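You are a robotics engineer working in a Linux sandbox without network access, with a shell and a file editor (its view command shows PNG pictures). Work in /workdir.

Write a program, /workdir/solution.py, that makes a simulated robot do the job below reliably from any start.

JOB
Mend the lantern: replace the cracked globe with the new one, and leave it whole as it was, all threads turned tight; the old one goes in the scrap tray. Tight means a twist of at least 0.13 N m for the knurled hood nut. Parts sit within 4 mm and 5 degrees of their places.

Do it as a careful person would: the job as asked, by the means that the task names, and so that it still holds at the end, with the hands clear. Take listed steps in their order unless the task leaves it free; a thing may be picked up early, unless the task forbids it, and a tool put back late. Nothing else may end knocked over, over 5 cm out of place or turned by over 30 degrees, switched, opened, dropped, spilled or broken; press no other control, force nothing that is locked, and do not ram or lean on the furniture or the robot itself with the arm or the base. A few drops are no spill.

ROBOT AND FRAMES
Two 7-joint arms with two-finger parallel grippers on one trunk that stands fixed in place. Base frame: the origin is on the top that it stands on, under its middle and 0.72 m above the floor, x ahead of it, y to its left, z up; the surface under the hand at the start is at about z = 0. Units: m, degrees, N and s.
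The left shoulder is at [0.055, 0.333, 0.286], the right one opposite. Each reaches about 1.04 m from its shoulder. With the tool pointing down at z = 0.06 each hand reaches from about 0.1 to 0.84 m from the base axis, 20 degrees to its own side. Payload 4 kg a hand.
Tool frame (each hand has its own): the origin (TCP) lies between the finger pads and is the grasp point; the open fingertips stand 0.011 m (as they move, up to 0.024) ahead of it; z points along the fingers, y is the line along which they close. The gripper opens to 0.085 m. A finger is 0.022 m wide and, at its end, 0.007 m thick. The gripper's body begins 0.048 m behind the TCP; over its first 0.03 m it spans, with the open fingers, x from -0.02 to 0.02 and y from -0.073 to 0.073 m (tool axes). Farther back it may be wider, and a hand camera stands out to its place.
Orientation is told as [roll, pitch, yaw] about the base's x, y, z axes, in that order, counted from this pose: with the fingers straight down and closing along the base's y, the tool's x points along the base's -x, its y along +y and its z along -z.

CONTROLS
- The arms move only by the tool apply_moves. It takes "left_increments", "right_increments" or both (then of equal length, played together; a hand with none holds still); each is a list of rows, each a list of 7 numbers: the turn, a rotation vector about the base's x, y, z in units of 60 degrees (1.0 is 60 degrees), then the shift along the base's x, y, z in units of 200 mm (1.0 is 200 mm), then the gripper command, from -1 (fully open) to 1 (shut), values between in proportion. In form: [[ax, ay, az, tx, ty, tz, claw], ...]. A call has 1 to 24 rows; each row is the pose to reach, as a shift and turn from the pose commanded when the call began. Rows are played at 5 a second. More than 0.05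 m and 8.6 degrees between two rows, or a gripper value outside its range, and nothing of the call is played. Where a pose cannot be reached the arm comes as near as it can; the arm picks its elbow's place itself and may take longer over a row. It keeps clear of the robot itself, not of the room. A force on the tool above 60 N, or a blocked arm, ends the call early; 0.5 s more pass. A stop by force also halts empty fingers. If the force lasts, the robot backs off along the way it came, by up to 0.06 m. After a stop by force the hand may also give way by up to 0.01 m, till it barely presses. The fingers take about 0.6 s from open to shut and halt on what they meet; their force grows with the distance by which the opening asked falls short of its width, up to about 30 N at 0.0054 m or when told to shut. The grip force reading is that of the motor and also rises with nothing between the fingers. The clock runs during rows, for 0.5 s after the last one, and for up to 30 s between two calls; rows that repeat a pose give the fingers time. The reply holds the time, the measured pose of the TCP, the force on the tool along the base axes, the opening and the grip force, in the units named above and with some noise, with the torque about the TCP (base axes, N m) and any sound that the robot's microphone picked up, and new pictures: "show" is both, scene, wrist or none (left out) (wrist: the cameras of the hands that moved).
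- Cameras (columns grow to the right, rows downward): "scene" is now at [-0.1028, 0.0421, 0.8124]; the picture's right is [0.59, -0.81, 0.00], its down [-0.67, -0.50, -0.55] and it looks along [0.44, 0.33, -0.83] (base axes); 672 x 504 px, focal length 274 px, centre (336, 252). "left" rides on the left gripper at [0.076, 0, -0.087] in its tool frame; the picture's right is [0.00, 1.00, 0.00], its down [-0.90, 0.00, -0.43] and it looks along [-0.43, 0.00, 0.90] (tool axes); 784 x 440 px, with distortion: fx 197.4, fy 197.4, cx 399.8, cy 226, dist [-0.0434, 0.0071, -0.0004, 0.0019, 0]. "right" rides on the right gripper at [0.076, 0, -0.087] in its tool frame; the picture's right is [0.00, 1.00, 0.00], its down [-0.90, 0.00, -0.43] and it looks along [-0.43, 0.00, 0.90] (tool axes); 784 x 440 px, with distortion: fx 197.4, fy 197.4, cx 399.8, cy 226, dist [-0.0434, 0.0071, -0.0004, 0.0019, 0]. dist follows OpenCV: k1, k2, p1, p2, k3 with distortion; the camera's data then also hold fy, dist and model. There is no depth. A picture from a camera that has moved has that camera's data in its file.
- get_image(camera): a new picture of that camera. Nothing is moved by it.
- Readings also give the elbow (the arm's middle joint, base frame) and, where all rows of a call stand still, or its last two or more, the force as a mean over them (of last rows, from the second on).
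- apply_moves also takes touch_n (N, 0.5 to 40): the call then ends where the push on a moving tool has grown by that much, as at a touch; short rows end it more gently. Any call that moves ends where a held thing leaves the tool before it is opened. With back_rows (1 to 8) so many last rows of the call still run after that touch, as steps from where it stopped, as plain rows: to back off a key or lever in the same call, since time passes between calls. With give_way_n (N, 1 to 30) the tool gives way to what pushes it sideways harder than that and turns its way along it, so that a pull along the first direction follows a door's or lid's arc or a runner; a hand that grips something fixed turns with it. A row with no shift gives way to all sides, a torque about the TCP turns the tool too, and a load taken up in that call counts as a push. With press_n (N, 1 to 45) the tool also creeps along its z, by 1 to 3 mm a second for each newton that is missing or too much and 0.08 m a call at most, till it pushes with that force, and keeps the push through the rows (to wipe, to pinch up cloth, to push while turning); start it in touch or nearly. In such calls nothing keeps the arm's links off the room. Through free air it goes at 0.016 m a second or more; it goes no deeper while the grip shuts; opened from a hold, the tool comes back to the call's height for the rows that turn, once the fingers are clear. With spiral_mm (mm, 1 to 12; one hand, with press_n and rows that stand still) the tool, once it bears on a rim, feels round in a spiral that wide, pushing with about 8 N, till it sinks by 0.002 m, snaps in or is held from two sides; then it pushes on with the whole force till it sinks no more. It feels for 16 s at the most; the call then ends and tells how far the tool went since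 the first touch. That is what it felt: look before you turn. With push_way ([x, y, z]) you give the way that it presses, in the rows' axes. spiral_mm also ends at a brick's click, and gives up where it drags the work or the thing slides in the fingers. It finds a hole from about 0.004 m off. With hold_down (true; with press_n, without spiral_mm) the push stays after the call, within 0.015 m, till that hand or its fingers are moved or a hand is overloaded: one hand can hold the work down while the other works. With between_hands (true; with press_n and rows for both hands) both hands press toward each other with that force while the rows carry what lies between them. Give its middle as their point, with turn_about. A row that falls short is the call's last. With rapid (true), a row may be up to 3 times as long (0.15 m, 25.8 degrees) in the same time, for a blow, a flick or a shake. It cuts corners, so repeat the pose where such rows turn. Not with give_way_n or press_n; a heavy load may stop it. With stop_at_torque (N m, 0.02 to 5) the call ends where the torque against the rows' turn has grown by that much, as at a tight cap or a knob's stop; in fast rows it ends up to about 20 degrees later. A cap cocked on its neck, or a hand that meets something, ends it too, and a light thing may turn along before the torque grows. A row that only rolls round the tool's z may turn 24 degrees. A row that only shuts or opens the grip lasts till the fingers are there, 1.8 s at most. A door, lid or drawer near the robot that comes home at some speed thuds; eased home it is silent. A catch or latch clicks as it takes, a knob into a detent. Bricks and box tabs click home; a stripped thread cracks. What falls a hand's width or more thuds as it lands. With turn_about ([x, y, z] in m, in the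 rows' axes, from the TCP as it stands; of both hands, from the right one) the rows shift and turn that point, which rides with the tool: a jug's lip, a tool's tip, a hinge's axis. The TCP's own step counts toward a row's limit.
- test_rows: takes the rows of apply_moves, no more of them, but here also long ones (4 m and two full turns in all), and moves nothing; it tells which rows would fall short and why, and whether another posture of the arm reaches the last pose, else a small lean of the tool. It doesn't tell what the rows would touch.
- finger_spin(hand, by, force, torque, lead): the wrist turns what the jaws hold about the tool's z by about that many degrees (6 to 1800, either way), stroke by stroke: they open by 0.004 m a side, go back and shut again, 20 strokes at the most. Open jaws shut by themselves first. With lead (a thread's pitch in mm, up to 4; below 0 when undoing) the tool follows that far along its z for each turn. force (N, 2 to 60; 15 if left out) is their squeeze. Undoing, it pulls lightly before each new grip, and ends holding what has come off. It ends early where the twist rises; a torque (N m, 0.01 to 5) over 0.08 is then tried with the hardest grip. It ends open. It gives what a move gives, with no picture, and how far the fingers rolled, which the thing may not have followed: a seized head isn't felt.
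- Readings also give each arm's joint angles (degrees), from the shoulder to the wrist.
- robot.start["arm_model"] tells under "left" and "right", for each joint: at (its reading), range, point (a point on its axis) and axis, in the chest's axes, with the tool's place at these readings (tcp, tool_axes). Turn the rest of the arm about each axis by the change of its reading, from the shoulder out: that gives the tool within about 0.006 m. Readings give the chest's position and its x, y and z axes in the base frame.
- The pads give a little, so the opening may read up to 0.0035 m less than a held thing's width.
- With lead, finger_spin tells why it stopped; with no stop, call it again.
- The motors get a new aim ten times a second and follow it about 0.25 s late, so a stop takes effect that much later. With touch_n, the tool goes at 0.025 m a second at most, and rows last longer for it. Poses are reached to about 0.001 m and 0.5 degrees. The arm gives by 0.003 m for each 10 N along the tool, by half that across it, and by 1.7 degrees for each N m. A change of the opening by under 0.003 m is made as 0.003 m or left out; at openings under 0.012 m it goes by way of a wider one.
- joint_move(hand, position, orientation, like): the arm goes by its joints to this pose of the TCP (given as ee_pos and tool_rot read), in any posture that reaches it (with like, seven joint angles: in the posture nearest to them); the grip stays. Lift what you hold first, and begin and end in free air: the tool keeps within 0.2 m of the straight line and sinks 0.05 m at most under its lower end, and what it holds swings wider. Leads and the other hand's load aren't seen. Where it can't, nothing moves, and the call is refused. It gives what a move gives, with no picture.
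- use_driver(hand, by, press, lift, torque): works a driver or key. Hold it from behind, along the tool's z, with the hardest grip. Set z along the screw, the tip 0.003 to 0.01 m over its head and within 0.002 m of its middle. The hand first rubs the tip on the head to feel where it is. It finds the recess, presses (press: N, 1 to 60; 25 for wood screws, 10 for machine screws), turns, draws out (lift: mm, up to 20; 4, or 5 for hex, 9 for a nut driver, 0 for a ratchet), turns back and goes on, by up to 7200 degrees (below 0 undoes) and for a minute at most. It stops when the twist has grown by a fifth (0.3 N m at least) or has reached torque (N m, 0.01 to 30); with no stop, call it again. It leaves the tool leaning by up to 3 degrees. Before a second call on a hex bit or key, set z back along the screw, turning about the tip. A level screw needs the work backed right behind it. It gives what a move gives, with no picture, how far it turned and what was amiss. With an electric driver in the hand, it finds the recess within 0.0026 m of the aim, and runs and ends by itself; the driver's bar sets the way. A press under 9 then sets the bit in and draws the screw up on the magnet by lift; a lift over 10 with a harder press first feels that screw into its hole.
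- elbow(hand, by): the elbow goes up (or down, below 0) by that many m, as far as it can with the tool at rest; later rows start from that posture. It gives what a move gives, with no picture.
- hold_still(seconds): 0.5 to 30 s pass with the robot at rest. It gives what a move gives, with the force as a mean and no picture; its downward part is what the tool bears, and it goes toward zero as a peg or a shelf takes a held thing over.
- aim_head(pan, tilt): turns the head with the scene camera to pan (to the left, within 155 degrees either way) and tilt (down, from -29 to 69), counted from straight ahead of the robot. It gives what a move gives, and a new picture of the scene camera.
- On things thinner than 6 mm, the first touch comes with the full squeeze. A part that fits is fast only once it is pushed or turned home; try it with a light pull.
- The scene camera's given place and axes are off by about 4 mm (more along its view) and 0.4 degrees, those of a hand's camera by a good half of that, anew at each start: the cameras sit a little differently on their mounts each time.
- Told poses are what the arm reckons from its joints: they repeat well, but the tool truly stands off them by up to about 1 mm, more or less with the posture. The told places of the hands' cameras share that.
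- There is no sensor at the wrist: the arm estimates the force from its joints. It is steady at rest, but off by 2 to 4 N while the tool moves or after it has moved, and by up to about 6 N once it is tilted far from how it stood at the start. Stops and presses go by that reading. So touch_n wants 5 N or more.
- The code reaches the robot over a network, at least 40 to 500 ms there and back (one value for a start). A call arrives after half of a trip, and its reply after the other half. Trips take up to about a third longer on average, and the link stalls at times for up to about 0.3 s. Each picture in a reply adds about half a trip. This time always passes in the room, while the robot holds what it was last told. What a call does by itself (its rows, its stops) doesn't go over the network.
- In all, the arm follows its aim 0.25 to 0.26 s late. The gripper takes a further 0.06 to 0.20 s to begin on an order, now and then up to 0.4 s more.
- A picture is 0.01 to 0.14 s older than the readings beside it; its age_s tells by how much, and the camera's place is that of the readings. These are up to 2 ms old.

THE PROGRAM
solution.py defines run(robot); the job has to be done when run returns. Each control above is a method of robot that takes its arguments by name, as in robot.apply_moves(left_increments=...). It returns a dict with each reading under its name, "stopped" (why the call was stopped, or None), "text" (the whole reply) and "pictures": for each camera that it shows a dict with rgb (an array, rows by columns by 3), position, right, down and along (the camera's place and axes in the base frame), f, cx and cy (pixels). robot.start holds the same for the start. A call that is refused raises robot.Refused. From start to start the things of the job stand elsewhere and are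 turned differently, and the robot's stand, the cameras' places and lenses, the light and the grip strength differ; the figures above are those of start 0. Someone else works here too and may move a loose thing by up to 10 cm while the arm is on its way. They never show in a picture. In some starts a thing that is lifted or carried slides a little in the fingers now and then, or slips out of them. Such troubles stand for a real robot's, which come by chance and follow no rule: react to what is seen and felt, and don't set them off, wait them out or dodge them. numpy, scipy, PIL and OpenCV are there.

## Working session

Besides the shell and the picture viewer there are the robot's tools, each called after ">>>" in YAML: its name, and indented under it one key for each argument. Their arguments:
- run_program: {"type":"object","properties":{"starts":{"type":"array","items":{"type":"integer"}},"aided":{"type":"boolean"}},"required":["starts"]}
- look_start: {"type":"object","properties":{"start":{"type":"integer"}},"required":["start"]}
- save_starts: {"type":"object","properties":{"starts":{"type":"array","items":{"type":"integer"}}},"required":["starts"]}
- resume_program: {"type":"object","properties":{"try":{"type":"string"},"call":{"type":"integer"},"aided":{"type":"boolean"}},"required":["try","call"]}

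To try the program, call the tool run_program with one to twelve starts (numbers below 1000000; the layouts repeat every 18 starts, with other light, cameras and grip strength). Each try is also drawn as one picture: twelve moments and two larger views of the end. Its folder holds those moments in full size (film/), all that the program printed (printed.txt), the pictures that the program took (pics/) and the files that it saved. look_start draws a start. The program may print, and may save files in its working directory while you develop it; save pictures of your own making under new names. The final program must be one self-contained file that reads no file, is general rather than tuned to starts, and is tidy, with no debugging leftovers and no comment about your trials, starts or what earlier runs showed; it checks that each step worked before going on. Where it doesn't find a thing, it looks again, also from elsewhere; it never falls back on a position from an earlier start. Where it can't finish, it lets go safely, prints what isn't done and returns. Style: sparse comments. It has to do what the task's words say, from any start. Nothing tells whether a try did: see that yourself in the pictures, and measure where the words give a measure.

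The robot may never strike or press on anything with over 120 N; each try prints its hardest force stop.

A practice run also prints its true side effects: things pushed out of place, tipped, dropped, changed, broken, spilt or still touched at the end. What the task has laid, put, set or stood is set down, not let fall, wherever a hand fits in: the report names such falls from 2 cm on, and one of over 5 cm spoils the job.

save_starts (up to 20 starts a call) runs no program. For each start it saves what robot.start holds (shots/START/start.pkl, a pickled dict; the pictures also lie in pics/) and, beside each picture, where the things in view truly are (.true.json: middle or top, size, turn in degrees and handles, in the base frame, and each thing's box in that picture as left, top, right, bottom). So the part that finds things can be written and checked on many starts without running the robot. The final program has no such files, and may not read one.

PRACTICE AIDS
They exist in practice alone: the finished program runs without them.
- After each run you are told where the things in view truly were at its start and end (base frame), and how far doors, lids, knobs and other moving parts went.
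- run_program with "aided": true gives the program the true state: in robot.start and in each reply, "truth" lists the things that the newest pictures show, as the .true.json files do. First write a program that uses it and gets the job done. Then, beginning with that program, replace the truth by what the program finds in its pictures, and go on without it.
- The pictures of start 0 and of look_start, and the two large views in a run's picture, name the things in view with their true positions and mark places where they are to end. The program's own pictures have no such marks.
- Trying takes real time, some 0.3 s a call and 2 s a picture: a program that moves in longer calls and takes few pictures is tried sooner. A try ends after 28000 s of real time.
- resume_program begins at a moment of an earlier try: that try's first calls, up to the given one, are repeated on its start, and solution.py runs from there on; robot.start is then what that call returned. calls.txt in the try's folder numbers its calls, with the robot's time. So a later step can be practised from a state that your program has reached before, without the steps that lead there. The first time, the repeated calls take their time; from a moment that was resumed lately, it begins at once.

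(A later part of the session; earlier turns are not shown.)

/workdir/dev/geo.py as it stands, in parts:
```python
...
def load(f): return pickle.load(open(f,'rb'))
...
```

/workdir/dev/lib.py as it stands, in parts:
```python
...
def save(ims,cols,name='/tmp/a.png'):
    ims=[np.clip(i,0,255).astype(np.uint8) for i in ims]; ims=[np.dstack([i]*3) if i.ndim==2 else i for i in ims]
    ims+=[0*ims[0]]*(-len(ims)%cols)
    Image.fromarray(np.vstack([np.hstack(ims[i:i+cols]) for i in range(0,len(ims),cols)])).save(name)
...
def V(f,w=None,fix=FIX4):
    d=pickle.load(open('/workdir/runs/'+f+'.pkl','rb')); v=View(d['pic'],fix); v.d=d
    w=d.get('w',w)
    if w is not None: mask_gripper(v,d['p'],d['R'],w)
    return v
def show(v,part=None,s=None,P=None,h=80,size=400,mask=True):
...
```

```bash
cd /workdir; for s in 37 42 46 49 43; do echo "== $s"; grep -E 'look_in_hand' runs/023_start$s/log.txt | cut -c1-200; done | head -120
```

```text
== 37
#94 [244] look_in_hand() -> <[311.7,141.6,247.3] t0.2 s0.84> foot [-0.5,0.5,26.0] ax [0.1,0.0,-57.3]
#98 [252] look_in_hand() -> <[432.3,61.6,50.5] t0.5 s0.87> foot [-0.1,0.0,26.3] ax [-0.2,0.2,-57.3]
#111 [277] look_in_hand() -> <[311.7,141.0,242.7] t0.7 s0.96> foot [-0.2,0.5,45.4] ax [0.9,-0.3,-57.3]
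#114 [283] look_in_hand() -> <[550.8,401.7,50.1] t0.9 s1.00> foot [-0.6,0.4,45.7] ax [0.9,-0.1,-57.3]
#129 [314] look_in_hand() -> <[311.2,141.3,242.1] t0.4 s0.78> foot [-0.9,0.3,43.2] ax [0.2,-0.3,-57.3]
#132 [319] look_in_hand() -> <[332.2,-17.8,50.3] t0.5 s0.84> foot [-1.1,0.2,42.2] ax [0.1,-0.4,-57.3]
#149 [354] look_in_hand() -> <[312.7,143.9,242.0] t0.5 s0.79> foot [-46.6,-40.0,82.1] ax [33.0,0.7,-46.9]
#152 [360] look_in_hand() -> <[451.8,142.7,50.4] t1.4 s0.82> foot [-45.6,-40.5,81.8] ax [32.5,1.1,-47.2]
#168 [393] look_in_hand() -> <[311.6,141.8,240.4] t0.1 s0.83> foot [-39.0,0.2,54.7] ax [32.7,0.2,-47.0]
#174 [407] look_in_hand() -> <[112.0,-75.5,54.3] t0.3 s0.96> foot [-38.9,0.5,55.2] ax [32.7,0.1,-47.0]
#198 [451] look_in_hand() -> <[492.9,245.1,33.1] t0.0 s0.97> foot [-39.5,0.2,55.1] ax [32.9,-0.4,-46.9]
#203 [463] look_in_hand() -> <[311.9,141.4,245.2] t0.4 s0.84> foot [-39.4,0.5,55.3] ax [32.9,-0.2,-46.9]
#229 [511] look_in_hand() -> <[451.9,142.8,34.3] t0.9 s0.89> foot [-46.0,-39.8,82.1] ax [32.2,0.6,-47.4]
#232 [517] look_in_hand() -> <[311.5,141.0,246.0] t0.6 s0.80> foot [-45.6,-39.6,82.4] ax [32.3,0.5,-47.3]
#259 [565] look_in_hand() -> <[331.2,-17.9,34.2] t0.1 s0.85> foot [-0.0,0.2,42.8] ax [0.0,0.2,-57.3]
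#262 [572] look_in_hand() -> <[311.8,141.3,245.1] t0.2 s0.76> foot [0.2,0.4,42.8] ax [0.1,0.3,-57.3]
#287 [618] look_in_hand() -> <[552.2,402.3,35.4] t0.6 s1.00> foot [0.6,0.1,45.0] ax [0.8,-0.4,-57.3]
#290 [625] look_in_hand() -> <[311.6,142.4,246.1] t1.2 s0.97> foot [0.5,-0.4,45.2] ax [0.9,-0.5,-57.3]
#307 [653] look_in_hand() -> <[431.6,61.6,35.4] t0.2 s0.87> foot [0.6,-0.0,26.3] ax [-0.2,-0.1,-57.3]
#311 [662] look_in_hand() -> <[312.6,141.5,246.0] t0.2 s0.78> foot [0.4,0.5,26.1] ax [0.1,-0.2,-57.3]
== 42
#100 [222] look_in_hand() -> <[382.2,213.6,249.1] t0.5 s0.74> foot [1.2,0.4,25.8] ax [0.0,-0.2,-57.3]
#104 [230] look_in_hand() -> <[502.2,132.0,49.5] t0.2 s0.89> foot [1.1,0.1,25.8] ax [0.1,0.1,-57.3]
#117 [249] look_in_hand() -> <[382.4,212.2,243.4] t0.5 s0.99> foot [0.1,0.3,44.2] ax [0.5,0.1,-57.3]
#120 [254] look_in_hand() -> <[641.6,372.2,49.1] t0.6 s1.00> foot [-0.1,-0.0,44.0] ax [0.5,0.2,-57.3]
#135 [278] look_in_hand() -> <[381.8,212.9,242.5] t0.4 s0.75> foot [0.3,-0.1,43.1] ax [0.4,0.3,-57.3]
#138 [283] look_in_hand() -> <[402.5,53.1,50.8] t0.3 s0.80> foot [0.6,-0.3,42.5] ax [0.3,0.2,-57.3]
#155 [312] look_in_hand() -> <[380.9,213.6,242.9] t0.9 s0.78> foot [-47.1,-40.0,80.5] ax [32.9,1.1,-46.9]
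#158 [317] look_in_hand() -> <[561.4,211.3,51.3] t1.1 s0.84> foot [-46.6,-39.5,79.5] ax [32.9,1.0,-46.9]
#175 [345] look_in_hand() -> <[382.3,212.6,241.1] t0.2 s0.77> foot [-38.7,-0.1,54.8] ax [32.9,-0.1,-46.9]
#181 [357] look_in_hand() -> <[188.2,-12.5,53.5] t0.5 s0.91> foot [-39.0,-0.2,54.2] ax [33.1,-0.0,-46.8]
#208 [398] look_in_hand() -> <[481.3,318.2,33.8] t0.4 s0.94> foot [-37.1,0.9,55.4] ax [32.9,0.1,-46.9]
#213 [409] look_in_hand() -> <[382.1,213.1,246.3] t0.3 s0.84> foot [-37.0,0.3,55.2] ax [32.9,0.1,-46.9]
#240 [450] look_in_hand() -> <[561.3,213.3,35.4] t0.8 s0.87> foot [-46.5,-39.5,79.7] ax [33.0,0.9,-46.8]
#243 [454] look_in_hand() -> <[380.9,213.1,246.3] t1.4 s0.76> foot [-47.1,-40.2,79.8] ax [33.1,1.2,-46.8]
#267 [489] look_in_hand() -> <[403.0,52.6,34.5] t0.3 s0.82> foot [0.4,0.0,42.0] ax [0.5,0.1,-57.3]
#270 [494] look_in_hand() -> <[380.7,213.0,245.3] t0.8 s0.80> foot [0.1,0.5,42.2] ax [0.5,0.1,-57.3]
#292 [526] look_in_hand() -> <[642.6,372.0,34.9] t0.6 s0.99> foot [0.7,0.1,45.0] ax [0.7,-0.0,-57.3]
#295 [531] look_in_hand() -> <[381.9,212.5,245.1] t0.6 s0.99> foot [1.0,0.1,44.8] ax [0.7,-0.1,-57.3]
#312 [554] look_in_hand() -> <[500.9,133.3,36.4] t0.2 s0.85> foot [0.6,0.3,25.6] ax [-0.1,0.3,-57.3]
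#316 [562] look_in_hand() -> <[381.3,213.0,245.8] t1.3 s0.71> foot [1.4,-0.6,25.6] ax [-0.0,-0.3,-57.3]
== 46
#102 [225] look_in_hand() -> <[310.3,140.7,247.9] t0.2 s0.69> foot [-0.2,-0.8,25.9] ax [0.2,0.2,-57.3]
#106 [231] look_in_hand() -> <[430.5,60.2,49.9] t0.2 s0.92> foot [-0.4,0.6,26.0] ax [0.2,0.0,-57.3]
#121 [255] look_in_hand() -> <[310.0,140.4,241.9] t0.4 s0.95> foot [-0.5,0.3,45.6] ax [0.2,0.0,-57.3]
#124 [259] look_in_hand() -> <[490.3,160.7,50.2] t0.3 s1.00> foot [-1.1,-0.0,45.9] ax [0.3,-0.1,-57.3]
#139 [283] look_in_hand() -> <[310.3,141.2,241.7] t0.3 s0.78> foot [-0.2,0.6,42.9] ax [-0.4,-0.2,-57.3]
#142 [288] look_in_hand() -> <[331.3,-19.3,50.6] t0.7 s0.82> foot [0.1,0.7,42.8] ax [-0.5,-0.3,-57.3]
#157 [314] look_in_hand() -> <[310.1,141.2,241.2] t0.7 s0.73> foot [-46.8,-40.5,83.0] ax [32.9,0.9,-46.9]
#160 [320] look_in_hand() -> <[612.2,281.7,51.6] t1.2 s0.81> foot [-46.3,-40.2,82.1] ax [32.4,1.1,-47.2]
#176 [347] look_in_hand() -> <[310.5,139.3,240.3] t0.2 s0.79> foot [-38.6,-0.0,55.3] ax [33.0,0.1,-46.8]
#182 [358] look_in_hand() -> <[114.8,-78.0,54.0] t0.4 s0.98> foot [-38.0,0.1,55.4] ax [33.1,0.1,-46.8]
#207 [395] look_in_hand() -> <[461.9,301.6,32.4] t0.3 s0.98> foot [-38.9,0.5,54.4] ax [32.6,-0.1,-47.1]
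#212 [405] look_in_hand() -> <[310.5,141.3,245.9] t0.4 s0.81> foot [-39.0,-0.1,53.7] ax [32.7,-0.1,-47.0]
#236 [441] look_in_hand() -> <[611.0,281.0,33.6] t0.7 s0.85> foot [-47.6,-39.9,81.5] ax [33.1,0.7,-46.8]
#239 [446] look_in_hand() -> <[309.9,140.2,243.9] t0.9 s0.76> foot [-48.3,-40.2,82.8] ax [33.4,0.7,-46.5]
#263 [482] look_in_hand() -> <[331.4,-19.3,32.9] t0.4 s0.85> foot [-0.2,0.6,43.4] ax [-0.3,0.0,-57.3]
#266 [486] look_in_hand() -> <[310.7,140.7,245.9] t0.1 s0.78> foot [-1.0,0.0,43.5] ax [-0.1,0.2,-57.3]
#290 [520] look_in_hand() -> <[491.3,160.5,34.9] t0.4 s1.00> foot [0.2,0.4,45.4] ax [0.4,-0.3,-57.3]
#293 [525] look_in_hand() -> <[310.6,140.0,244.6] t0.7 s0.96> foot [0.5,0.6,45.5] ax [0.3,-0.4,-57.3]
#312 [551] look_in_hand() -> <[429.1,61.6,36.1] t0.9 s0.86> foot [-1.6,0.5,25.9] ax [0.0,-0.1,-57.3]
#316 [558] look_in_hand() -> <[310.3,140.3,247.0] t0.9 s0.83> foot [-0.3,-0.3,25.3] ax [-0.2,-0.1,-57.3]
== 49
#94 [212] look_in_hand() -> <[381.4,213.4,247.8] t0.5 s0.73> foot [1.0,0.4,26.4] ax [0.1,0.2,-57.3]
#98 [220] look_in_hand() -> <[462.0,92.6,50.2] t0.4 s0.87> foot [0.3,-0.4,26.1] ax [0.1,0.0,-57.3]
#112 [244] look_in_hand() -> <[382.3,213.3,243.0] t0.8 s0.97> foot [0.3,-0.1,45.0] ax [0.6,0.2,-57.3]
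#115 [249] look_in_hand() -> <[641.8,352.4,51.0] t0.6 s1.00> foot [0.4,-0.4,44.5] ax [0.6,0.3,-57.3]
#130 [272] look_in_hand() -> <[381.1,213.4,242.7] t0.1 s0.74> foot [-0.3,-0.2,42.4] ax [0.1,0.1,-57.3]
#133 [277] look_in_hand() -> <[542.3,192.3,49.9] t0.1 s0.84> foot [0.2,-0.3,42.3] ax [0.1,0.1,-57.3]
#149 [306] look_in_hand() -> <[380.5,215.5,241.1] t0.9 s0.78> foot [-48.5,-40.4,81.9] ax [33.5,0.7,-46.5]
#152 [311] look_in_hand() -> <[482.3,492.3,51.1] t0.8 s0.82> foot [-46.8,-38.9,80.3] ax [33.0,0.6,-46.8]
#167 [338] look_in_hand() -> <[380.9,213.7,241.6] t0.1 s0.84> foot [-38.2,-0.2,55.0] ax [32.9,0.2,-46.9]
#173 [350] look_in_hand() -> <[182.6,-12.7,53.4] t0.2 s0.96> foot [-37.8,0.3,55.8] ax [32.9,-0.2,-46.9]
#199 [390] look_in_hand() -> <[477.6,336.7,33.3] t0.4 s0.98> foot [-38.4,0.1,55.6] ax [33.1,-0.1,-46.8]
#204 [400] look_in_hand() -> <[382.5,213.5,246.0] t0.2 s0.85> foot [-37.8,-0.4,55.7] ax [33.1,0.0,-46.7]
#230 [440] look_in_hand() -> <[480.2,492.5,35.4] t0.9 s0.89> foot [-46.1,-39.5,80.5] ax [32.4,0.8,-47.3]
#233 [446] look_in_hand() -> <[381.1,214.0,245.2] t1.1 s0.82> foot [-46.3,-40.7,80.9] ax [32.6,0.8,-47.1]
#258 [486] look_in_hand() -> <[542.9,192.2,34.3] t0.1 s0.84> foot [0.1,-0.2,42.2] ax [0.0,0.1,-57.3]
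#261 [491] look_in_hand() -> <[382.0,212.4,246.1] t0.3 s0.74> foot [0.1,-0.6,42.0] ax [0.2,-0.0,-57.3]
#288 [530] look_in_hand() -> <[642.5,352.3,35.2] t0.7 s1.00> foot [0.9,0.1,44.1] ax [0.8,0.0,-57.3]
#291 [536] look_in_hand() -> <[381.3,214.0,246.0] t0.6 s0.96> foot [0.8,-0.3,44.2] ax [0.5,0.0,-57.3]
#311 [567] look_in_hand() -> <[461.7,93.0,35.6] t0.3 s0.82> foot [0.4,-0.4,25.6] ax [-0.3,-0.2,-57.3]
#315 [575] look_in_hand() -> <[382.1,212.3,245.7] t0.4 s0.81> foot [0.8,0.6,25.6] ax [-0.4,0.0,-57.3]
== 43
#104 [232] look_in_hand() -> <[253.1,353.5,248.3] t0.1 s0.64> foot [0.6,-0.1,26.0] ax [0.0,0.0,-57.3]
#108 [238] look_in_hand() -> <[393.8,393.4,49.8] t0.3 s0.89> foot [-0.1,-0.3,26.0] ax [-0.1,0.0,-57.3]
#125 [266] look_in_hand() -> <[253.2,354.9,243.8] t0.3 s0.88> foot [0.5,-0.4,44.9] ax [0.1,0.1,-57.3]
#128 [270] look_in_hand() -> <[613.8,394.5,50.4] t0.4 s0.97> foot [0.4,-0.6,44.5] ax [0.4,-0.1,-57.3]
#141 [291] look_in_hand() -> <[253.6,354.5,241.7] t1.8 s0.54> foot [-1.3,-0.2,42.9] ax [-1.8,-0.3,-57.3]
#144 [297] look_in_hand() -> <[274.6,554.7,52.0] t0.1 s0.76> foot [-1.1,-0.0,41.9] ax [-0.2,-0.2,-57.3]
#158 [321] look_in_hand() -> <[252.5,353.9,242.7] t0.7 s0.79> foot [-47.1,-40.3,81.0] ax [32.9,0.7,-46.9]
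#163 [330] look_in_hand() -> <[673.7,553.1,49.9] t0.8 s0.89> foot [-46.8,-39.7,80.8] ax [32.8,0.7,-47.0]
#179 [359] look_in_hand() -> <[252.6,353.7,241.2] t0.0 s0.82> foot [-38.7,-0.6,54.5] ax [32.6,0.0,-47.1]
#182 [366] look_in_hand() -> <[452.6,578.4,54.3] t0.1 s0.88> foot [-38.6,-0.5,54.3] ax [32.7,-0.1,-47.0]
#205 [397] look_in_hand() -> <[104.0,121.7,34.5] t0.2 s0.79> foot [37.7,-0.4,53.9] ax [-32.9,0.2,-46.9]
#208 [403] look_in_hand() -> <[253.2,354.5,246.3] t0.2 s0.56> foot [37.9,-1.1,53.7] ax [-32.8,0.3,-47.0]
#236 [447] look_in_hand() -> <[675.3,554.5,34.2] t0.6 s0.89> foot [-46.9,-40.1,81.1] ax [32.9,0.6,-46.9]
#240 [453] look_in_hand() -> <[253.7,354.5,245.7] t0.7 s0.79> foot [-46.9,-40.0,81.3] ax [32.9,0.7,-46.9]
#267 [493] look_in_hand() -> <[274.1,553.5,34.7] t0.1 s0.68> foot [0.6,-0.6,42.3] ax [-0.1,-0.2,-57.3]
#270 [498] look_in_hand() -> <[253.7,353.9,245.2] t0.3 s0.63> foot [0.2,0.1,42.7] ax [0.1,-0.3,-57.3]
#285 [518] look_in_hand() -> <[253.9,353.8,242.2] t0.4 s0.59> foot [-1.5,-0.6,41.8] ax [-0.4,0.2,-57.3]
#288 [523] look_in_hand() -> <[274.9,552.4,49.5] t0.3 s0.73> foot [-1.4,-0.3,41.5] ax [0.1,0.1,-57.3]
#311 [557] look_in_hand() -> <[275.1,554.2,34.4] t0.1 s0.68> foot [0.1,-0.5,42.6] ax [-0.0,-0.1,-57.3]
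#314 [562] look_in_hand() -> <[253.4,353.0,244.5] t0.1 s0.59> foot [-0.1,-0.2,43.1] ax [-0.1,-0.2,-57.3]
#330 [586] look_in_hand() -> <[254.4,354.3,242.8] t0.4 s0.67> foot [0.3,-0.1,43.0] ax [0.4,-0.3,-57.3]
#333 [591] look_in_hand() -> <[274.3,553.2,50.2] t0.3 s0.72> foot [1.0,0.0,42.6] ax [-0.1,-0.2,-57.3]
#354 [622] look_in_hand() -> <[273.6,554.4,34.5] t0.1 s0.72> foot [-0.2,0.1,42.6] ax [-0.2,-0.3,-57.3]
#357 [627] look_in_hand() -> <[253.7,354.2,245.7] t0.5 s0.64> foot [-0.2,-0.3,42.4] ax [-0.0,-0.4,-57.3]
#373 [650] look_in_hand() -> <[254.3,354.9,242.6] t1.2 s0.65> foot [-0.6,-0.2,42.3] ax [-1.3,-0.1,-57.3]
#376 [655] look_in_hand() -> <[274.3,553.0,51.0] t0.6 s0.75> foot [-0.9,-0.6,41.7] ax [-0.0,-0.2,-57.3]
#396 [683] look_in_hand() -> <[274.4,553.7,35.0] t0.2 s0.70> foot [-0.1,-0.3,43.0] ax [-0.0,0.1,-57.3]
#399 [688] look_in_hand() -> <[253.0,354.0,239.4] t0.7 s0.58> foot [-0.6,-0.3,49.5] ax [-0.4,0.4,-57.3]
#417 [716] look_in_hand() -> <[254.2,354.8,243.1] t0.4 s0.59> foot [-0.3,-0.1,42.1] ax [-0.7,-0.0,-57.3]
#420 [721] look_in_hand() -> <[274.0,552.9,50.4] t0.4 s0.71> foot [-0.4,-0.4,41.9] ax [-0.2,-0.2,-57.3]
```

```bash
cd /workdir; for d in runs/021_start* runs/023_start*; do echo "== $d: $(grep -E ' T (scrap|storm|lantern leaf)' $d/log.txt | head -3 | tr '\n' ';') | $(grep -E ' T globe \[' $d/log.txt | head -1) $(grep 'survey()' $d/log.txt | sed 's/.*tray/tray/')"; done; for s in 38 39 41 45 47; do echo "== $s"; grep -E 'look_in_hand' runs/023_start$s/log.txt | sed 's/.*> foot/ /' | tr '\n' ';'; echo; done; cat runs/023_start47/printed.txt | tail -5; python - <<'E'
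import json
j=json.load(open('/workdir/shots/4/pics/000_scene.true.json'))
for t in (j if isinstance(j,list) else j.get('things',j.get('truth'))): print(t)
E
```

```text
== runs/021_start0:    #233 T storm lantern [0.254, 0.285, 0.112] yaw -135.0 tilt 2;   #234 T storm lantern [0.256, 0.284, 0.11] yaw -135.0 tilt 0; |    #192 T globe [0.153, 0.187, 0.074] yaw 76.0 tilt 0 tray [451.9,508.1,4.0] globe [153.1,185.9,0.0]
== runs/021_start1:  |    #197 T globe [0.492, 0.244, 0.074] yaw 142.0 tilt 0 tray [115.1,-84.6,4.0] globe [493.3,244.2,0.0]
== runs/021_start4:    #236 T storm lantern [0.379, 0.213, 0.112] yaw 45.0 tilt 1;   #237 T storm lantern [0.38, 0.211, 0.11] yaw 45.0 tilt 0; |    #194 T globe [0.582, 0.36, 0.073] yaw 144.0 tilt 0 tray [180.4,-12.6,4.0] globe [580.4,360.3,0.0]
== runs/021_start5:  |  tray [139.4,-178.1,4.0] globe [180.4,296.3,0.0]
== runs/021_start7:  |  tray [452.3,579.4,4.0] globe [106.9,122.0,0.0]
== runs/021_start8:    #242 T storm lantern [0.211, -0.046, 0.112] yaw 135.0 tilt 2;   #243 T storm lantern [0.214, -0.044, 0.11] yaw 135.0 tilt 0; |    #198 T globe [0.194, 0.154, 0.075] yaw 111.0 tilt 0 tray [439.9,-237.2,4.0] globe [194.1,153.3,0.0]
== runs/023_start37:  |    #197 T globe [0.492, 0.244, 0.074] yaw 142.0 tilt 0 tray [113.0,-74.9,4.0] globe [493.3,245.5,0.0]
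== runs/023_start38:  |  tray [114.0,-81.3,4.0] globe [432.0,262.0,0.0]
== runs/023_start39:  |  tray [452.6,508.9,4.0] globe [153.1,168.9,0.0]
== runs/023_start41:  |  tray [142.4,-180.5,4.0] globe [179.9,295.1,0.0]
== runs/023_start42:  |    #207 T globe [0.482, 0.319, 0.075] yaw -43.0 tilt 0 tray [187.1,-13.9,4.0] globe [482.5,319.4,0.0]
== runs/023_start43:  |    #204 T globe [0.105, 0.122, 0.074] yaw 74.0 tilt 0 tray [452.5,578.5,4.0] globe [105.6,121.0,0.0]
== runs/023_start45:  |  tray [433.2,-241.9,4.0] globe [201.4,164.7,0.0]
== runs/023_start46:  |    #206 T globe [0.462, 0.301, 0.074] yaw 56.0 tilt 0 tray [114.8,-78.1,4.0] globe [464.4,301.1,0.0]
== runs/023_start47:  |  tray [454.4,507.7,4.0] globe [125.7,146.2,0.0]
== runs/023_start49:  |    #198 T globe [0.477, 0.337, 0.074] yaw 114.0 tilt 0 tray [183.9,-12.8,4.0] globe [478.7,336.9,0.0]
== 38
  [1.0,0.8,25.9] ax [-0.1,0.2,-57.3];  [1.0,0.1,26.1] ax [0.2,-0.3,-57.3];  [0.5,-0.4,43.9] ax [0.3,0.6,-57.3];  [-0.0,-0.1,43.8] ax [0.3,0.6,-57.3];  [-0.1,-0.0,43.2] ax [-0.5,0.0,-57.3];  [-0.7,-0.2,42.7] ax [-0.2,-0.0,-57.3];  [-46.6,-39.2,83.3] ax [33.0,0.3,-46.8];
== 39
  [0.6,-0.2,26.0] ax [0.1,-0.2,-57.3];  [1.0,0.5,26.0] ax [0.0,0.0,-57.3];  [-0.2,0.8,44.1] ax [0.7,-0.3,-57.3];  [-1.1,0.9,44.2] ax [1.0,-0.2,-57.3];  [-0.6,0.7,41.6] ax [-0.2,0.3,-57.3];  [-1.3,0.4,42.4] ax [-0.4,-0.1,-57.3];  [-47.1,-39.0,80.9] ax [33.1,0.8,-46.7];  [-46.8,-38.8,82.3] ax [32.9,1.2,-46.9];
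== 41
  [0.7,-0.3,25.8] ax [-0.3,0.2,-57.3];  [1.6,0.4,25.6] ax [-0.1,-0.2,-57.3];  [-0.5,0.4,44.9] ax [0.4,-0.2,-57.3];  [-1.1,1.0,45.2] ax [0.6,-0.2,-57.3];  [-1.1,0.2,42.6] ax [0.4,0.0,-57.3];  [-1.4,0.3,41.4] ax [0.6,-0.2,-57.3];
== 45
  [1.6,-0.1,26.0] ax [-0.4,0.1,-57.3];  [0.7,-0.3,25.9] ax [0.0,0.2,-57.3];  [-0.7,-0.2,44.8] ax [0.9,-0.4,-57.3];  [-0.8,-0.1,44.4] ax [0.9,-0.4,-57.3];
== 47
  [0.8,0.1,26.0] ax [-0.3,0.1,-57.3];  [1.0,0.2,25.7] ax [-0.1,-0.0,-57.3];  [-0.4,0.3,44.7] ax [0.5,-1.0,-57.3];  [-0.6,0.4,44.5] ax [0.7,-0.8,-57.3];  [-2.9,0.2,43.5] ax [-0.3,-0.3,-57.3];  [-2.6,0.1,42.8] ax [-0.5,-0.3,-57.3];  [-46.3,-38.3,81.7] ax [32.8,0.4,-47.0];  [-46.1,-37.8,81.5] ax [32.8,0.2,-47.0];
#177 [382] heard: thud stopped in row 12 (left hand): the held thing left the tool
CRASH Trouble('the cracked globe was dropped') [('take_off', 1176), ('lost', 1182)]
{'name': 'globe', 'centre': [0.581, 0.36, 0.039], 'size': [0.081, 0.081, 0.078], 'yaw': 144.0, 'tilt': 0, 'foot_top_z': [0.0, 0.078], 'box': [251, 122, 281, 159]}
{'name': 'globe guard', 'centre': [0.382, 0.212, 0.132], 'size': [0.094, 0.094, 0.083], 'yaw': 45.0, 'tilt': 0, 'foot_top_z': [0.09, 0.173], 'box': [278, 181, 312, 204]}
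{'name': 'lantern hood', 'centre': [0.382, 0.212, 0.195], 'size': [0.128, 0.128, 0.036], 'yaw': 45.0, 'tilt': 0, 'foot_top_z': [0.177, 0.213], 'box': [266, 149, 317, 190]}
{'name': 'knurled hood nut', 'centre': [0.382, 0.212, 0.221], 'size': [0.024, 0.024, 0.016], 'yaw': 45.0, 'tilt': 0, 'foot_top_z': [0.213, 0.229], 'box': [284, 152, 294, 163]}
{'name': 'cracked globe', 'centre': [0.382, 0.212, 0.129], 'size': [0.081, 0.081, 0.078], 'yaw': 45.0, 'tilt': 0, 'foot_top_z': [0.09, 0.168], 'box': [281, 184, 310, 202]}
{'name': 'scrap', 'top': [0.184, -0.014, 0.004], 'size': [0.144, 0.134], 'yaw': 45.0}
{'name': 'storm lantern', 'centre': [0.38, 0.21, 0.11], 'size': [0.133, 0.128, 0.221], 'yaw': 45.0, 'tilt': 0, 'foot_top_z': [0.0, 0.221], 'box': [275, 184, 320, 225]}
{'name': 'lantern leaflet', 'centre': [0.407, 0.552, 0.133], 'size': [0.42, 0.193, 0.265], 'yaw': 39.0, 'tilt': 0, 'foot_top_z': [0.0, 0.265], 'box': [105, 71, 249, 241]}
{'name': 'scrap tray', 'centre': [0.184, -0.014, 0.015], 'size': [0.15, 0.14, 0.03], 'yaw': 45.0, 'tilt': 0, 'foot_top_z': [0.0, 0.03], 'box': [328, 244, 402, 314]}
```

```bash
cd /workdir; grep -n -B8 -A8 'T storm lantern.*tilt [12]' runs/021_start4/log.txt | cut -c1-210 | head -30; python - <<'E'
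exec(open('/workdir/dev/lib.py').read())
import os,re
ims=[]
for f,P,h in (('023_start42',None,0),):
    L=sorted(glob.glob('/workdir/runs/023_start42/[0-9]*.pkl'))
    print([os.path.basename(x)[:-4] for x in L])
E
```

```text
332-#232 [530] feel_down(0.0857,0.0060) -> 0.0012
333-#233 [531] apply l p=[385.5,174.3,183.3] r=[-0.4,34.8,-160.1] F=[2.4,-0.5,3.6] Tz=0.17 w=24.5 q=[111,26,77,134,12,21,-71]
334-#234 [533] apply l p=[384.7,173.9,222.8] r=[-0.4,34.8,-160.2] F=[1.1,-1.2,2.3] Tz=0.06 w=24.5 q=[121,21,87,131,16,30,-71]
335-#234 [533] seat() -> True
336-#235 [533] sits_well(globe guard) -> True
337-#235 [533] put_on(globe guard) -> None
338-   #236 T globe [0.379, 0.215, 0.13] yaw 110.0 tilt 1
339-   #236 T globe guard [0.378, 0.216, 0.133] yaw 47.0 tilt 1
340:   #236 T storm lantern [0.379, 0.213, 0.112] yaw 45.0 tilt 1
341-#236 [535] apply l p=[385.7,171.8,223.7] r=[-0.1,34.8,-160.2] F=[2.1,-2.9,1.6] Tz=0.01 w=60.5 q=[121,21,87,130,16,30,-71]
342-   #237 T globe [0.381, 0.212, 0.129] yaw 110.0 tilt 0
343-   #237 T globe guard [0.38, 0.214, 0.132] yaw 46.0 tilt 0
344-   #237 T storm lantern [0.38, 0.211, 0.11] yaw 45.0 tilt 0
345-#237 [537] apply l p=[385.3,173.6,279.4] r=[-0.3,34.7,-160.1] F=[0.5,-1.6,0.6] Tz=0.15 w=60.5 q=[138,17,103,124,19,42,-69]
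346-#238 [540] apply l p=[381.7,211.6,280.6] r=[0.1,0.3,-110.2] F=[-0.3,-1.8,2.4] Tz=-0.04 w=60.5 q=[84,15,78,106,-15,71,-70]
347-#239 [541] apply l p=[380.9,213.2,261.5] r=[-0.3,-0.3,-110.3] F=[0.1,-0.5,2.3] Tz=-0.06 w=60.5 q=[80,16,76,108,-17,69,-68]
348-#241 [545] apply l p=[381.5,212.0,262.4] r=[0.3,0.2,159.9] F=[-0.8,-1.5,0.3] Tz=0.02 w=60.5 q=[65,10,53,108,-9,66,11]
['001s', '005', '008', '010', '012', '015', '016s', '017s', '021', '023', '025', '027', '029', '033', '038', '100', '104', '112', '117', '120', '128', '135', '138', '147', '155', '158', '167', '175', '181', '192', '195', '200', '203', '208', '213', '222', '227', '229', '233', '236', '240', '243', '250', '255', '257', '261', '263', '267', '270', '277', '280', '283', '286', '288', '292', '295', '302', '306', '308', '312', '316', '330', '360']
```

```bash
cd /workdir; python - <<'E'
exec(open('/workdir/dev/lib.py').read())
ims=[]
def W(n):
    d=pickle.load(open(f'/workdir/runs/023_start42/{n}.pkl','rb')); return V('023_start42/'+n,fix=d['mount'])
ims.append(show(W('308'),P=np.array([.501,.133,.01]),h=40,mask=False))
ims.append(show(W('236'),P=np.array([.561,.213,.05]),h=110,mask=False))
ims.append(show(W('263'),P=np.array([.403,.053,.02]),h=110,mask=False))
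ims.append(show(W('288'),P=np.array([.642,.372,.02]),h=130,mask=False))
ims.append(show(W('203'),P=np.array([.482,.319,.04]),h=110,mask=False))
ims.append(show(W('192'),P=np.array([.382,.212,.15]),h=110,mask=False))
save(ims,3)
E
```

```text
(no output)
```

View /tmp/a.png

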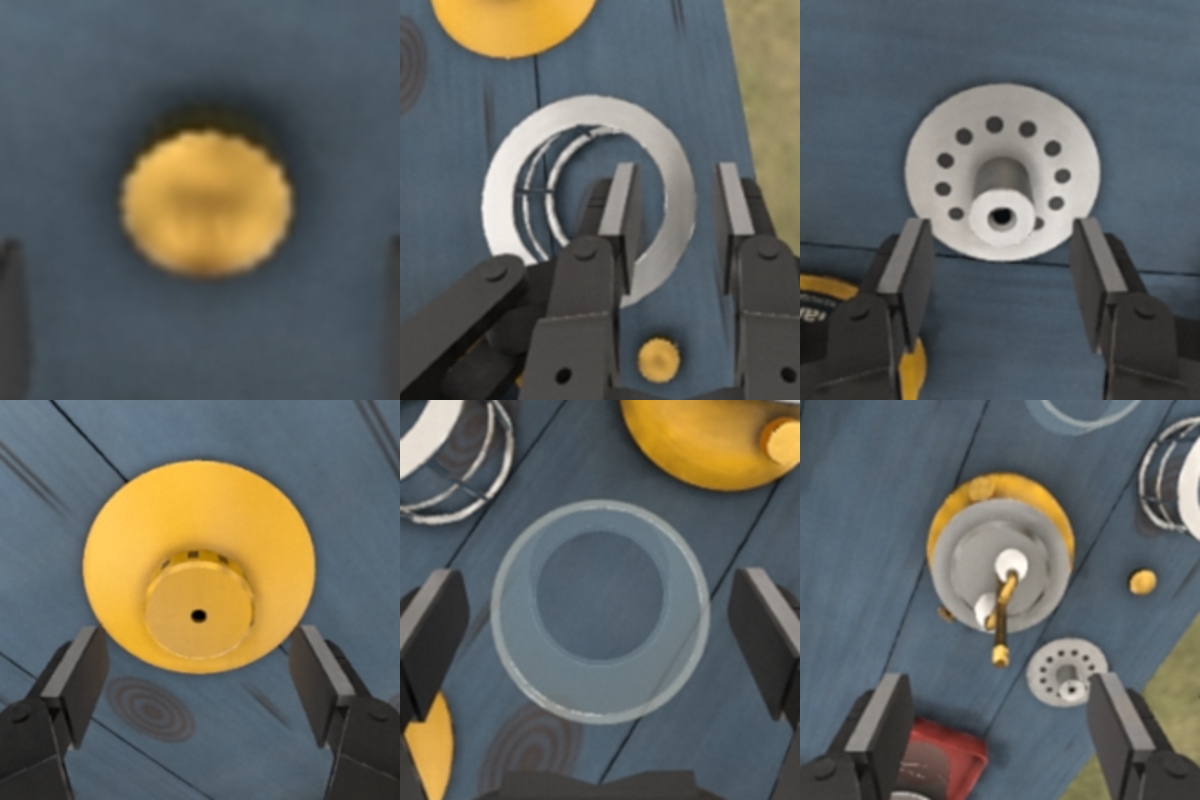

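```bash
cd /workdir; cat dev/vm.py; python dev/vm.py runs/023_start42 runs/023_start39 runs/023_start41 runs/023_start45 runs/023_start46 runs/023_start43 2>&1 | tail -3
```

```text
exec(open('/workdir/dev/lib.py').read())
ims=[]
for run in sys.argv[1:]:
    g,room,vox=pickle.load(open(f'/workdir/runs/{run}/map.pk','rb'))
    im=np.zeros(room.shape+(3,)); im[...,2]=np.where(room>0,100+np.clip(room,0,.15)*1000,0)
    H=np.zeros(room.shape)
    ij=np.round((vox[:-1,:2]-g[0,0,:2])/.01).astype(int)
    np.maximum.at(H,(ij[:,1],ij[:,0]),vox[:-1,2])
    im[...,0]=np.where(H>0,80+H*600,0)
    im=cv2.resize(im,None,fx=3.5,fy=3.5,interpolation=cv2.INTER_NEAREST)
    def px(p): return tuple((((np.array(p[:2])-g[0,0,:2])/.01+.5)*3.5).astype(int))
    s=int(run.split('start')[1]); T=truth(s)
    for p,r in (((0,0),.05),((.06,.33),.05),((.06,-.33),.05),(T['lantern hood']['centre'],.064),(T['globe']['centre'],.04)): cv2.circle(im,px(p),int(r*350),(255,255,255),1)
    if 'lantern leaflet' in T:
        lf=T['lantern leaflet']; P=np.array([[-.21,-.097,0],[.21,-.097,0],[.21,.097,0],[-.21,.097,0]])@turned(lf['yaw']*UP).T+lf['centre']
        cv2.polylines(im,[np.array([px(p) for p in P])],True,(0,255,0),1)
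    ims.append(im[::-1])
save(ims,min(4,len(ims)))
    g,room,vox=pickle.load(open(f'/workdir/runs/{run}/map.pk','rb'))
                           ~~~~^^^^^^^^^^^^^^^^^^^^^^^^^^^^^^^^^^^^
FileNotFoundError: [Errno 2] No such file or directory: '/workdir/runs/runs/023_start42/map.pk'
```

```bash
cd /workdir; sed -i "s/T=truth(s)/T=truth(s%18)/" dev/vm.py; python dev/vm.py 023_start42 023_start39 023_start41 023_start45 023_start46 023_start43 023_start37 023_start49 2>&1 | tail -3; python -c "
from PIL import Image
im=Image.open('/tmp/a.png'); im.resize((im.width*3//4,im.height*3//4)).save('/tmp/a.png')"
```

```text
(no output)
```

View /tmp/a.png

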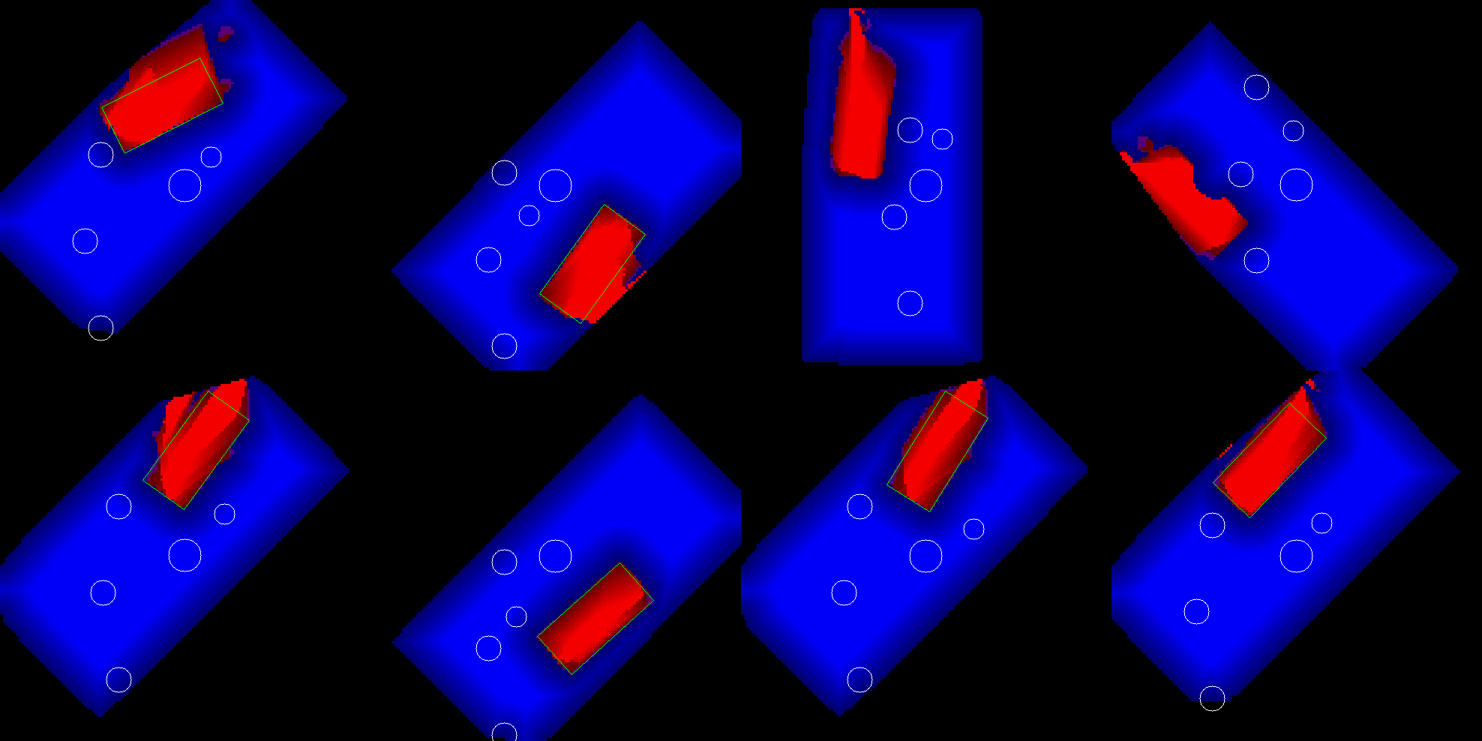

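```bash
cd /workdir; for s in 37 46; do echo == $s; grep -n -A60 'put_on(hood nut)' runs/023_start$s/log.txt | grep -E 'finge|tighten|torque|T knur' | sed 's/r=\[[^]]*\] //; s/F=\[[^]]*\] //' | cut -c1-230; grep -E 'finge|tighten' runs/023_start$s/log.txt | tail -4| sed 's/r=\[[^]]*\] //; s/F=\[[^]]*\] //' | cut -c1-230;  grep -c nut_comes runs/023_start$s/log.txt; done; cat dev/sup.py
```

```text
== 37
488-#335 [721] apply l p=[311.5,141.3,243.5] Tz=-0.12 w=22.8 q=[35,5,-2,114,0,61,-57] stopped in row 7 (left hand): the torque grew by the amount asked
497-   #343 T knurled hood nut [0.311, 0.141, 0.225] yaw 73.0 tilt 0
498-#343 [740] finge l p=[311.6,141.3,243.8] Tz=-0.1 w=36.1 q=[19,6,-19,113,2,61,72] fingers rolled: 150.0 strokes: 2
500-#345 [753] finge l p=[311.6,141.2,243.1] Tz=-0.06 w=35.7 q=[18,6,-21,113,2,61,72] fingers rolled: 150.0 strokes: 2
502-#347 [766] finge l p=[311.9,141.8,242.8] Tz=-0.06 w=35.0 q=[17,6,-22,113,3,61,72] fingers rolled: 150.0 strokes: 2
504-#349 [779] finge l p=[311.4,140.9,242.1] Tz=0.02 w=36.1 q=[16,7,-22,113,3,61,72] fingers rolled: 150.0 strokes: 2
506-#351 [792] finge l p=[311.9,142.1,242.4] Tz=-0.13 w=35.7 q=[16,6,-23,113,3,61,72] fingers rolled: 150.0 strokes: 2
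508-   #353 T knurled hood nut [0.311, 0.141, 0.223] yaw 44.0 tilt 0
509-#353 [805] finge l p=[311.2,140.4,241.4] Tz=-0.11 w=35.0 q=[15,7,-24,113,3,61,72] fingers rolled: 150.0 strokes: 2
511-#355 [818] finge l p=[312.0,142.1,241.2] Tz=0.0 w=36.1 q=[15,7,-24,113,3,61,72] fingers rolled: 150.0 strokes: 2
513-#357 [830] finge l p=[311.4,141.3,241.1] Tz=-0.14 w=35.7 q=[15,7,-25,113,3,61,71] fingers rolled: 150.0 strokes: 2
515-#359 [843] finge l p=[311.5,141.2,240.4] Tz=0.0 w=35.0 q=[14,7,-25,113,3,60,72] fingers rolled: 150.0 strokes: 2
517-#361 [856] finge l p=[311.6,141.5,240.2] Tz=-0.14 w=36.1 q=[14,7,-25,113,3,60,71] fingers rolled: 150.0 strokes: 2
519-   #363 T knurled hood nut [0.311, 0.141, 0.221] yaw 40.0 tilt 0
520-#363 [876] finge l p=[311.5,141.3,239.2] Tz=0.06 w=35.7 q=[21,6,-17,114,2,60,-12] fingers rolled: 115.0 strokes: 3 stopped: the twist at the wrist rose to the torque asked for
522-#365 [892] finge l p=[311.7,141.4,238.9] Tz=-0.09 w=36.5 q=[24,6,-13,114,1,60,-55] fingers rolled: 18.0 strokes: 2 stopped: the twist at the wrist rose to the torque asked for
524-#367 [907] finge l p=[312.0,141.4,238.7] Tz=-0.03 w=36.5 q=[24,6,-13,114,2,60,-54] fingers rolled: 22.0 strokes: 2 stopped: the twist at the wrist rose to the torque asked for
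526-#369 [921] finge l p=[312.3,141.8,238.7] Tz=-0.06 w=36.5 q=[24,6,-14,114,2,60,-52] fingers rolled: 22.0 strokes: 2 stopped: the twist at the wrist rose to the torque asked for
528-#371 [936] finge l p=[312.1,141.8,238.5] Tz=0.01 w=36.5 q=[24,6,-14,114,2,60,-51] fingers rolled: 22.0 strokes: 2 stopped: the twist at the wrist rose to the torque asked for
530-#373 [952] finge l p=[311.9,141.8,238.2] Tz=-0.16 w=36.5 q=[24,6,-14,114,2,60,-52] fingers rolled: 22.0 strokes: 2 stopped: the twist at the wrist rose to the torque asked for
#377 [982] finge l p=[311.6,141.6,237.8] Tz=-0.12 w=36.5 q=[24,6,-14,114,1,60,-51] fingers rolled: 21.0 strokes: 2 stopped: the twist at the wrist rose to the torque asked for
#379 [997] finge l p=[312.0,141.7,237.6] Tz=-0.07 w=36.5 q=[24,6,-14,114,2,60,-52] fingers rolled: 22.0 strokes: 2 stopped: the twist at the wrist rose to the torque asked for
#381 [1010] finge l p=[312.3,141.8,237.3] Tz=-0.12 w=36.1 q=[26,6,-12,114,1,60,-73] fingers rolled: 2.0 strokes: 2 stopped: the twist at the wrist rose to the torque asked for
#381 [1010] tighten() -> True
10
== 46
492-   #341 T knurled hood nut [0.311, 0.141, 0.225] yaw -89.0 tilt 0
505-   #353 T knurled hood nut [0.311, 0.141, 0.223] yaw -90.0 tilt 0
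520-#366 [682] finge l p=[311.2,140.9,239.7] Tz=0.11 w=35.6 q=[21,6,-17,114,2,60,73] fingers rolled: 150.0 strokes: 2
522-#368 [694] finge l p=[311.1,140.7,239.4] Tz=0.08 w=34.3 q=[20,6,-19,114,2,60,73] fingers rolled: 150.0 strokes: 2
524-   #370 T knurled hood nut [0.311, 0.141, 0.221] yaw -60.0 tilt 0
525-#370 [707] finge l p=[310.8,140.0,238.9] Tz=0.12 w=35.6 q=[18,6,-20,114,3,60,72] fingers rolled: 150.0 strokes: 2
527-#372 [722] finge l p=[310.9,140.4,239.0] Tz=0.14 w=35.9 q=[27,6,-10,114,1,60,-56] fingers rolled: 11.0 strokes: 2 stopped: the twist at the wrist rose to the torque asked for
529-#374 [735] finge l p=[311.2,140.5,238.9] Tz=0.0 w=35.6 q=[28,6,-10,114,1,60,-62] fingers rolled: 12.0 strokes: 2 stopped: the twist at the wrist rose to the torque asked for
531-#376 [748] finge l p=[311.4,140.5,238.7] Tz=0.05 w=35.6 q=[27,6,-10,114,1,60,-59] fingers rolled: 12.0 strokes: 2 stopped: the twist at the wrist rose to the torque asked for
533-#378 [761] finge l p=[311.8,140.6,238.6] Tz=0.14 w=35.6 q=[27,6,-10,114,1,60,-59] fingers rolled: 2.0 strokes: 2 stopped: the twist at the wrist rose to the torque asked for
534-#378 [761] tighten() -> True
#374 [735] finge l p=[311.2,140.5,238.9] Tz=0.0 w=35.6 q=[28,6,-10,114,1,60,-62] fingers rolled: 12.0 strokes: 2 stopped: the twist at the wrist rose to the torque asked for
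#376 [748] finge l p=[311.4,140.5,238.7] Tz=0.05 w=35.6 q=[27,6,-10,114,1,60,-59] fingers rolled: 12.0 strokes: 2 stopped: the twist at the wrist rose to the torque asked for
#378 [761] finge l p=[311.8,140.6,238.6] Tz=0.14 w=35.6 q=[27,6,-10,114,1,60,-59] fingers rolled: 2.0 strokes: 2 stopped: the twist at the wrist rose to the torque asked for
#378 [761] tighten() -> True
11
exec(open('/workdir/dev/lib.py').read())
import re,collections
P={p.name:p for p in (NUT,HOOD,BAFFLE,GUARD,OLD_GLOBE,NEW_GLOBE)}
TN={'hood nut':'knurled hood nut','hood':'lantern hood','new globe':'globe'}
out=collections.defaultdict(list)
for log in sorted(glob.glob(sys.argv[1]+'/log.txt')):
    run=log.split('/')[-2]; part=None
    for l in open(log):
        m=re.match(r'#(\d+) \[\d+\] (sight|sits_well|look_in_hand|stance_at|over_nut)\((.*?)[,)]',l)
        if not m: continue
        n,kind,name=int(m[1]),m[2],m[3]
        if kind=='stance_at': part=P[name]; continue
        if kind=='over_nut': part=NUT; continue
        pt=P.get(name,part)
        d=pickle.load(open(f'/workdir/runs/{run}/{n:03d}.pkl','rb')); v=V(f'{run}/{n:03d}',fix=d['mount'])
        t=[t for t in d['truth'] if t['name']==TN.get(pt.name,pt.name)]
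        if not t or t[0]['tilt']>4: continue
        foot=np.array(t[0]['centre'])-pt.height/2*UP
        if kind!='look_in_hand': foot[2]=pt.seat if foot[2]>.05 else 0
        s=fit_part([v],pt,foot,slack=LOOSE if kind!='sight' and pt is not NUT else STANDING)
        out[pt.name,kind,'L' if dist(foot,truth(int(run.split('start')[1]))['lantern hood']['centre'])<.02 else 'B'].append((s.support,dist(s.foot,foot)*1000,f'{run[4:]}/{n}'))
for k,v in sorted(out.items()):
    v.sort(); print(k,len(v),'sup',[round(x[0],2) for x in v[:3]],round(np.median([x[0] for x in v]),2),v[0][2],'err max',round(max(x[1] for x in v),1))
```

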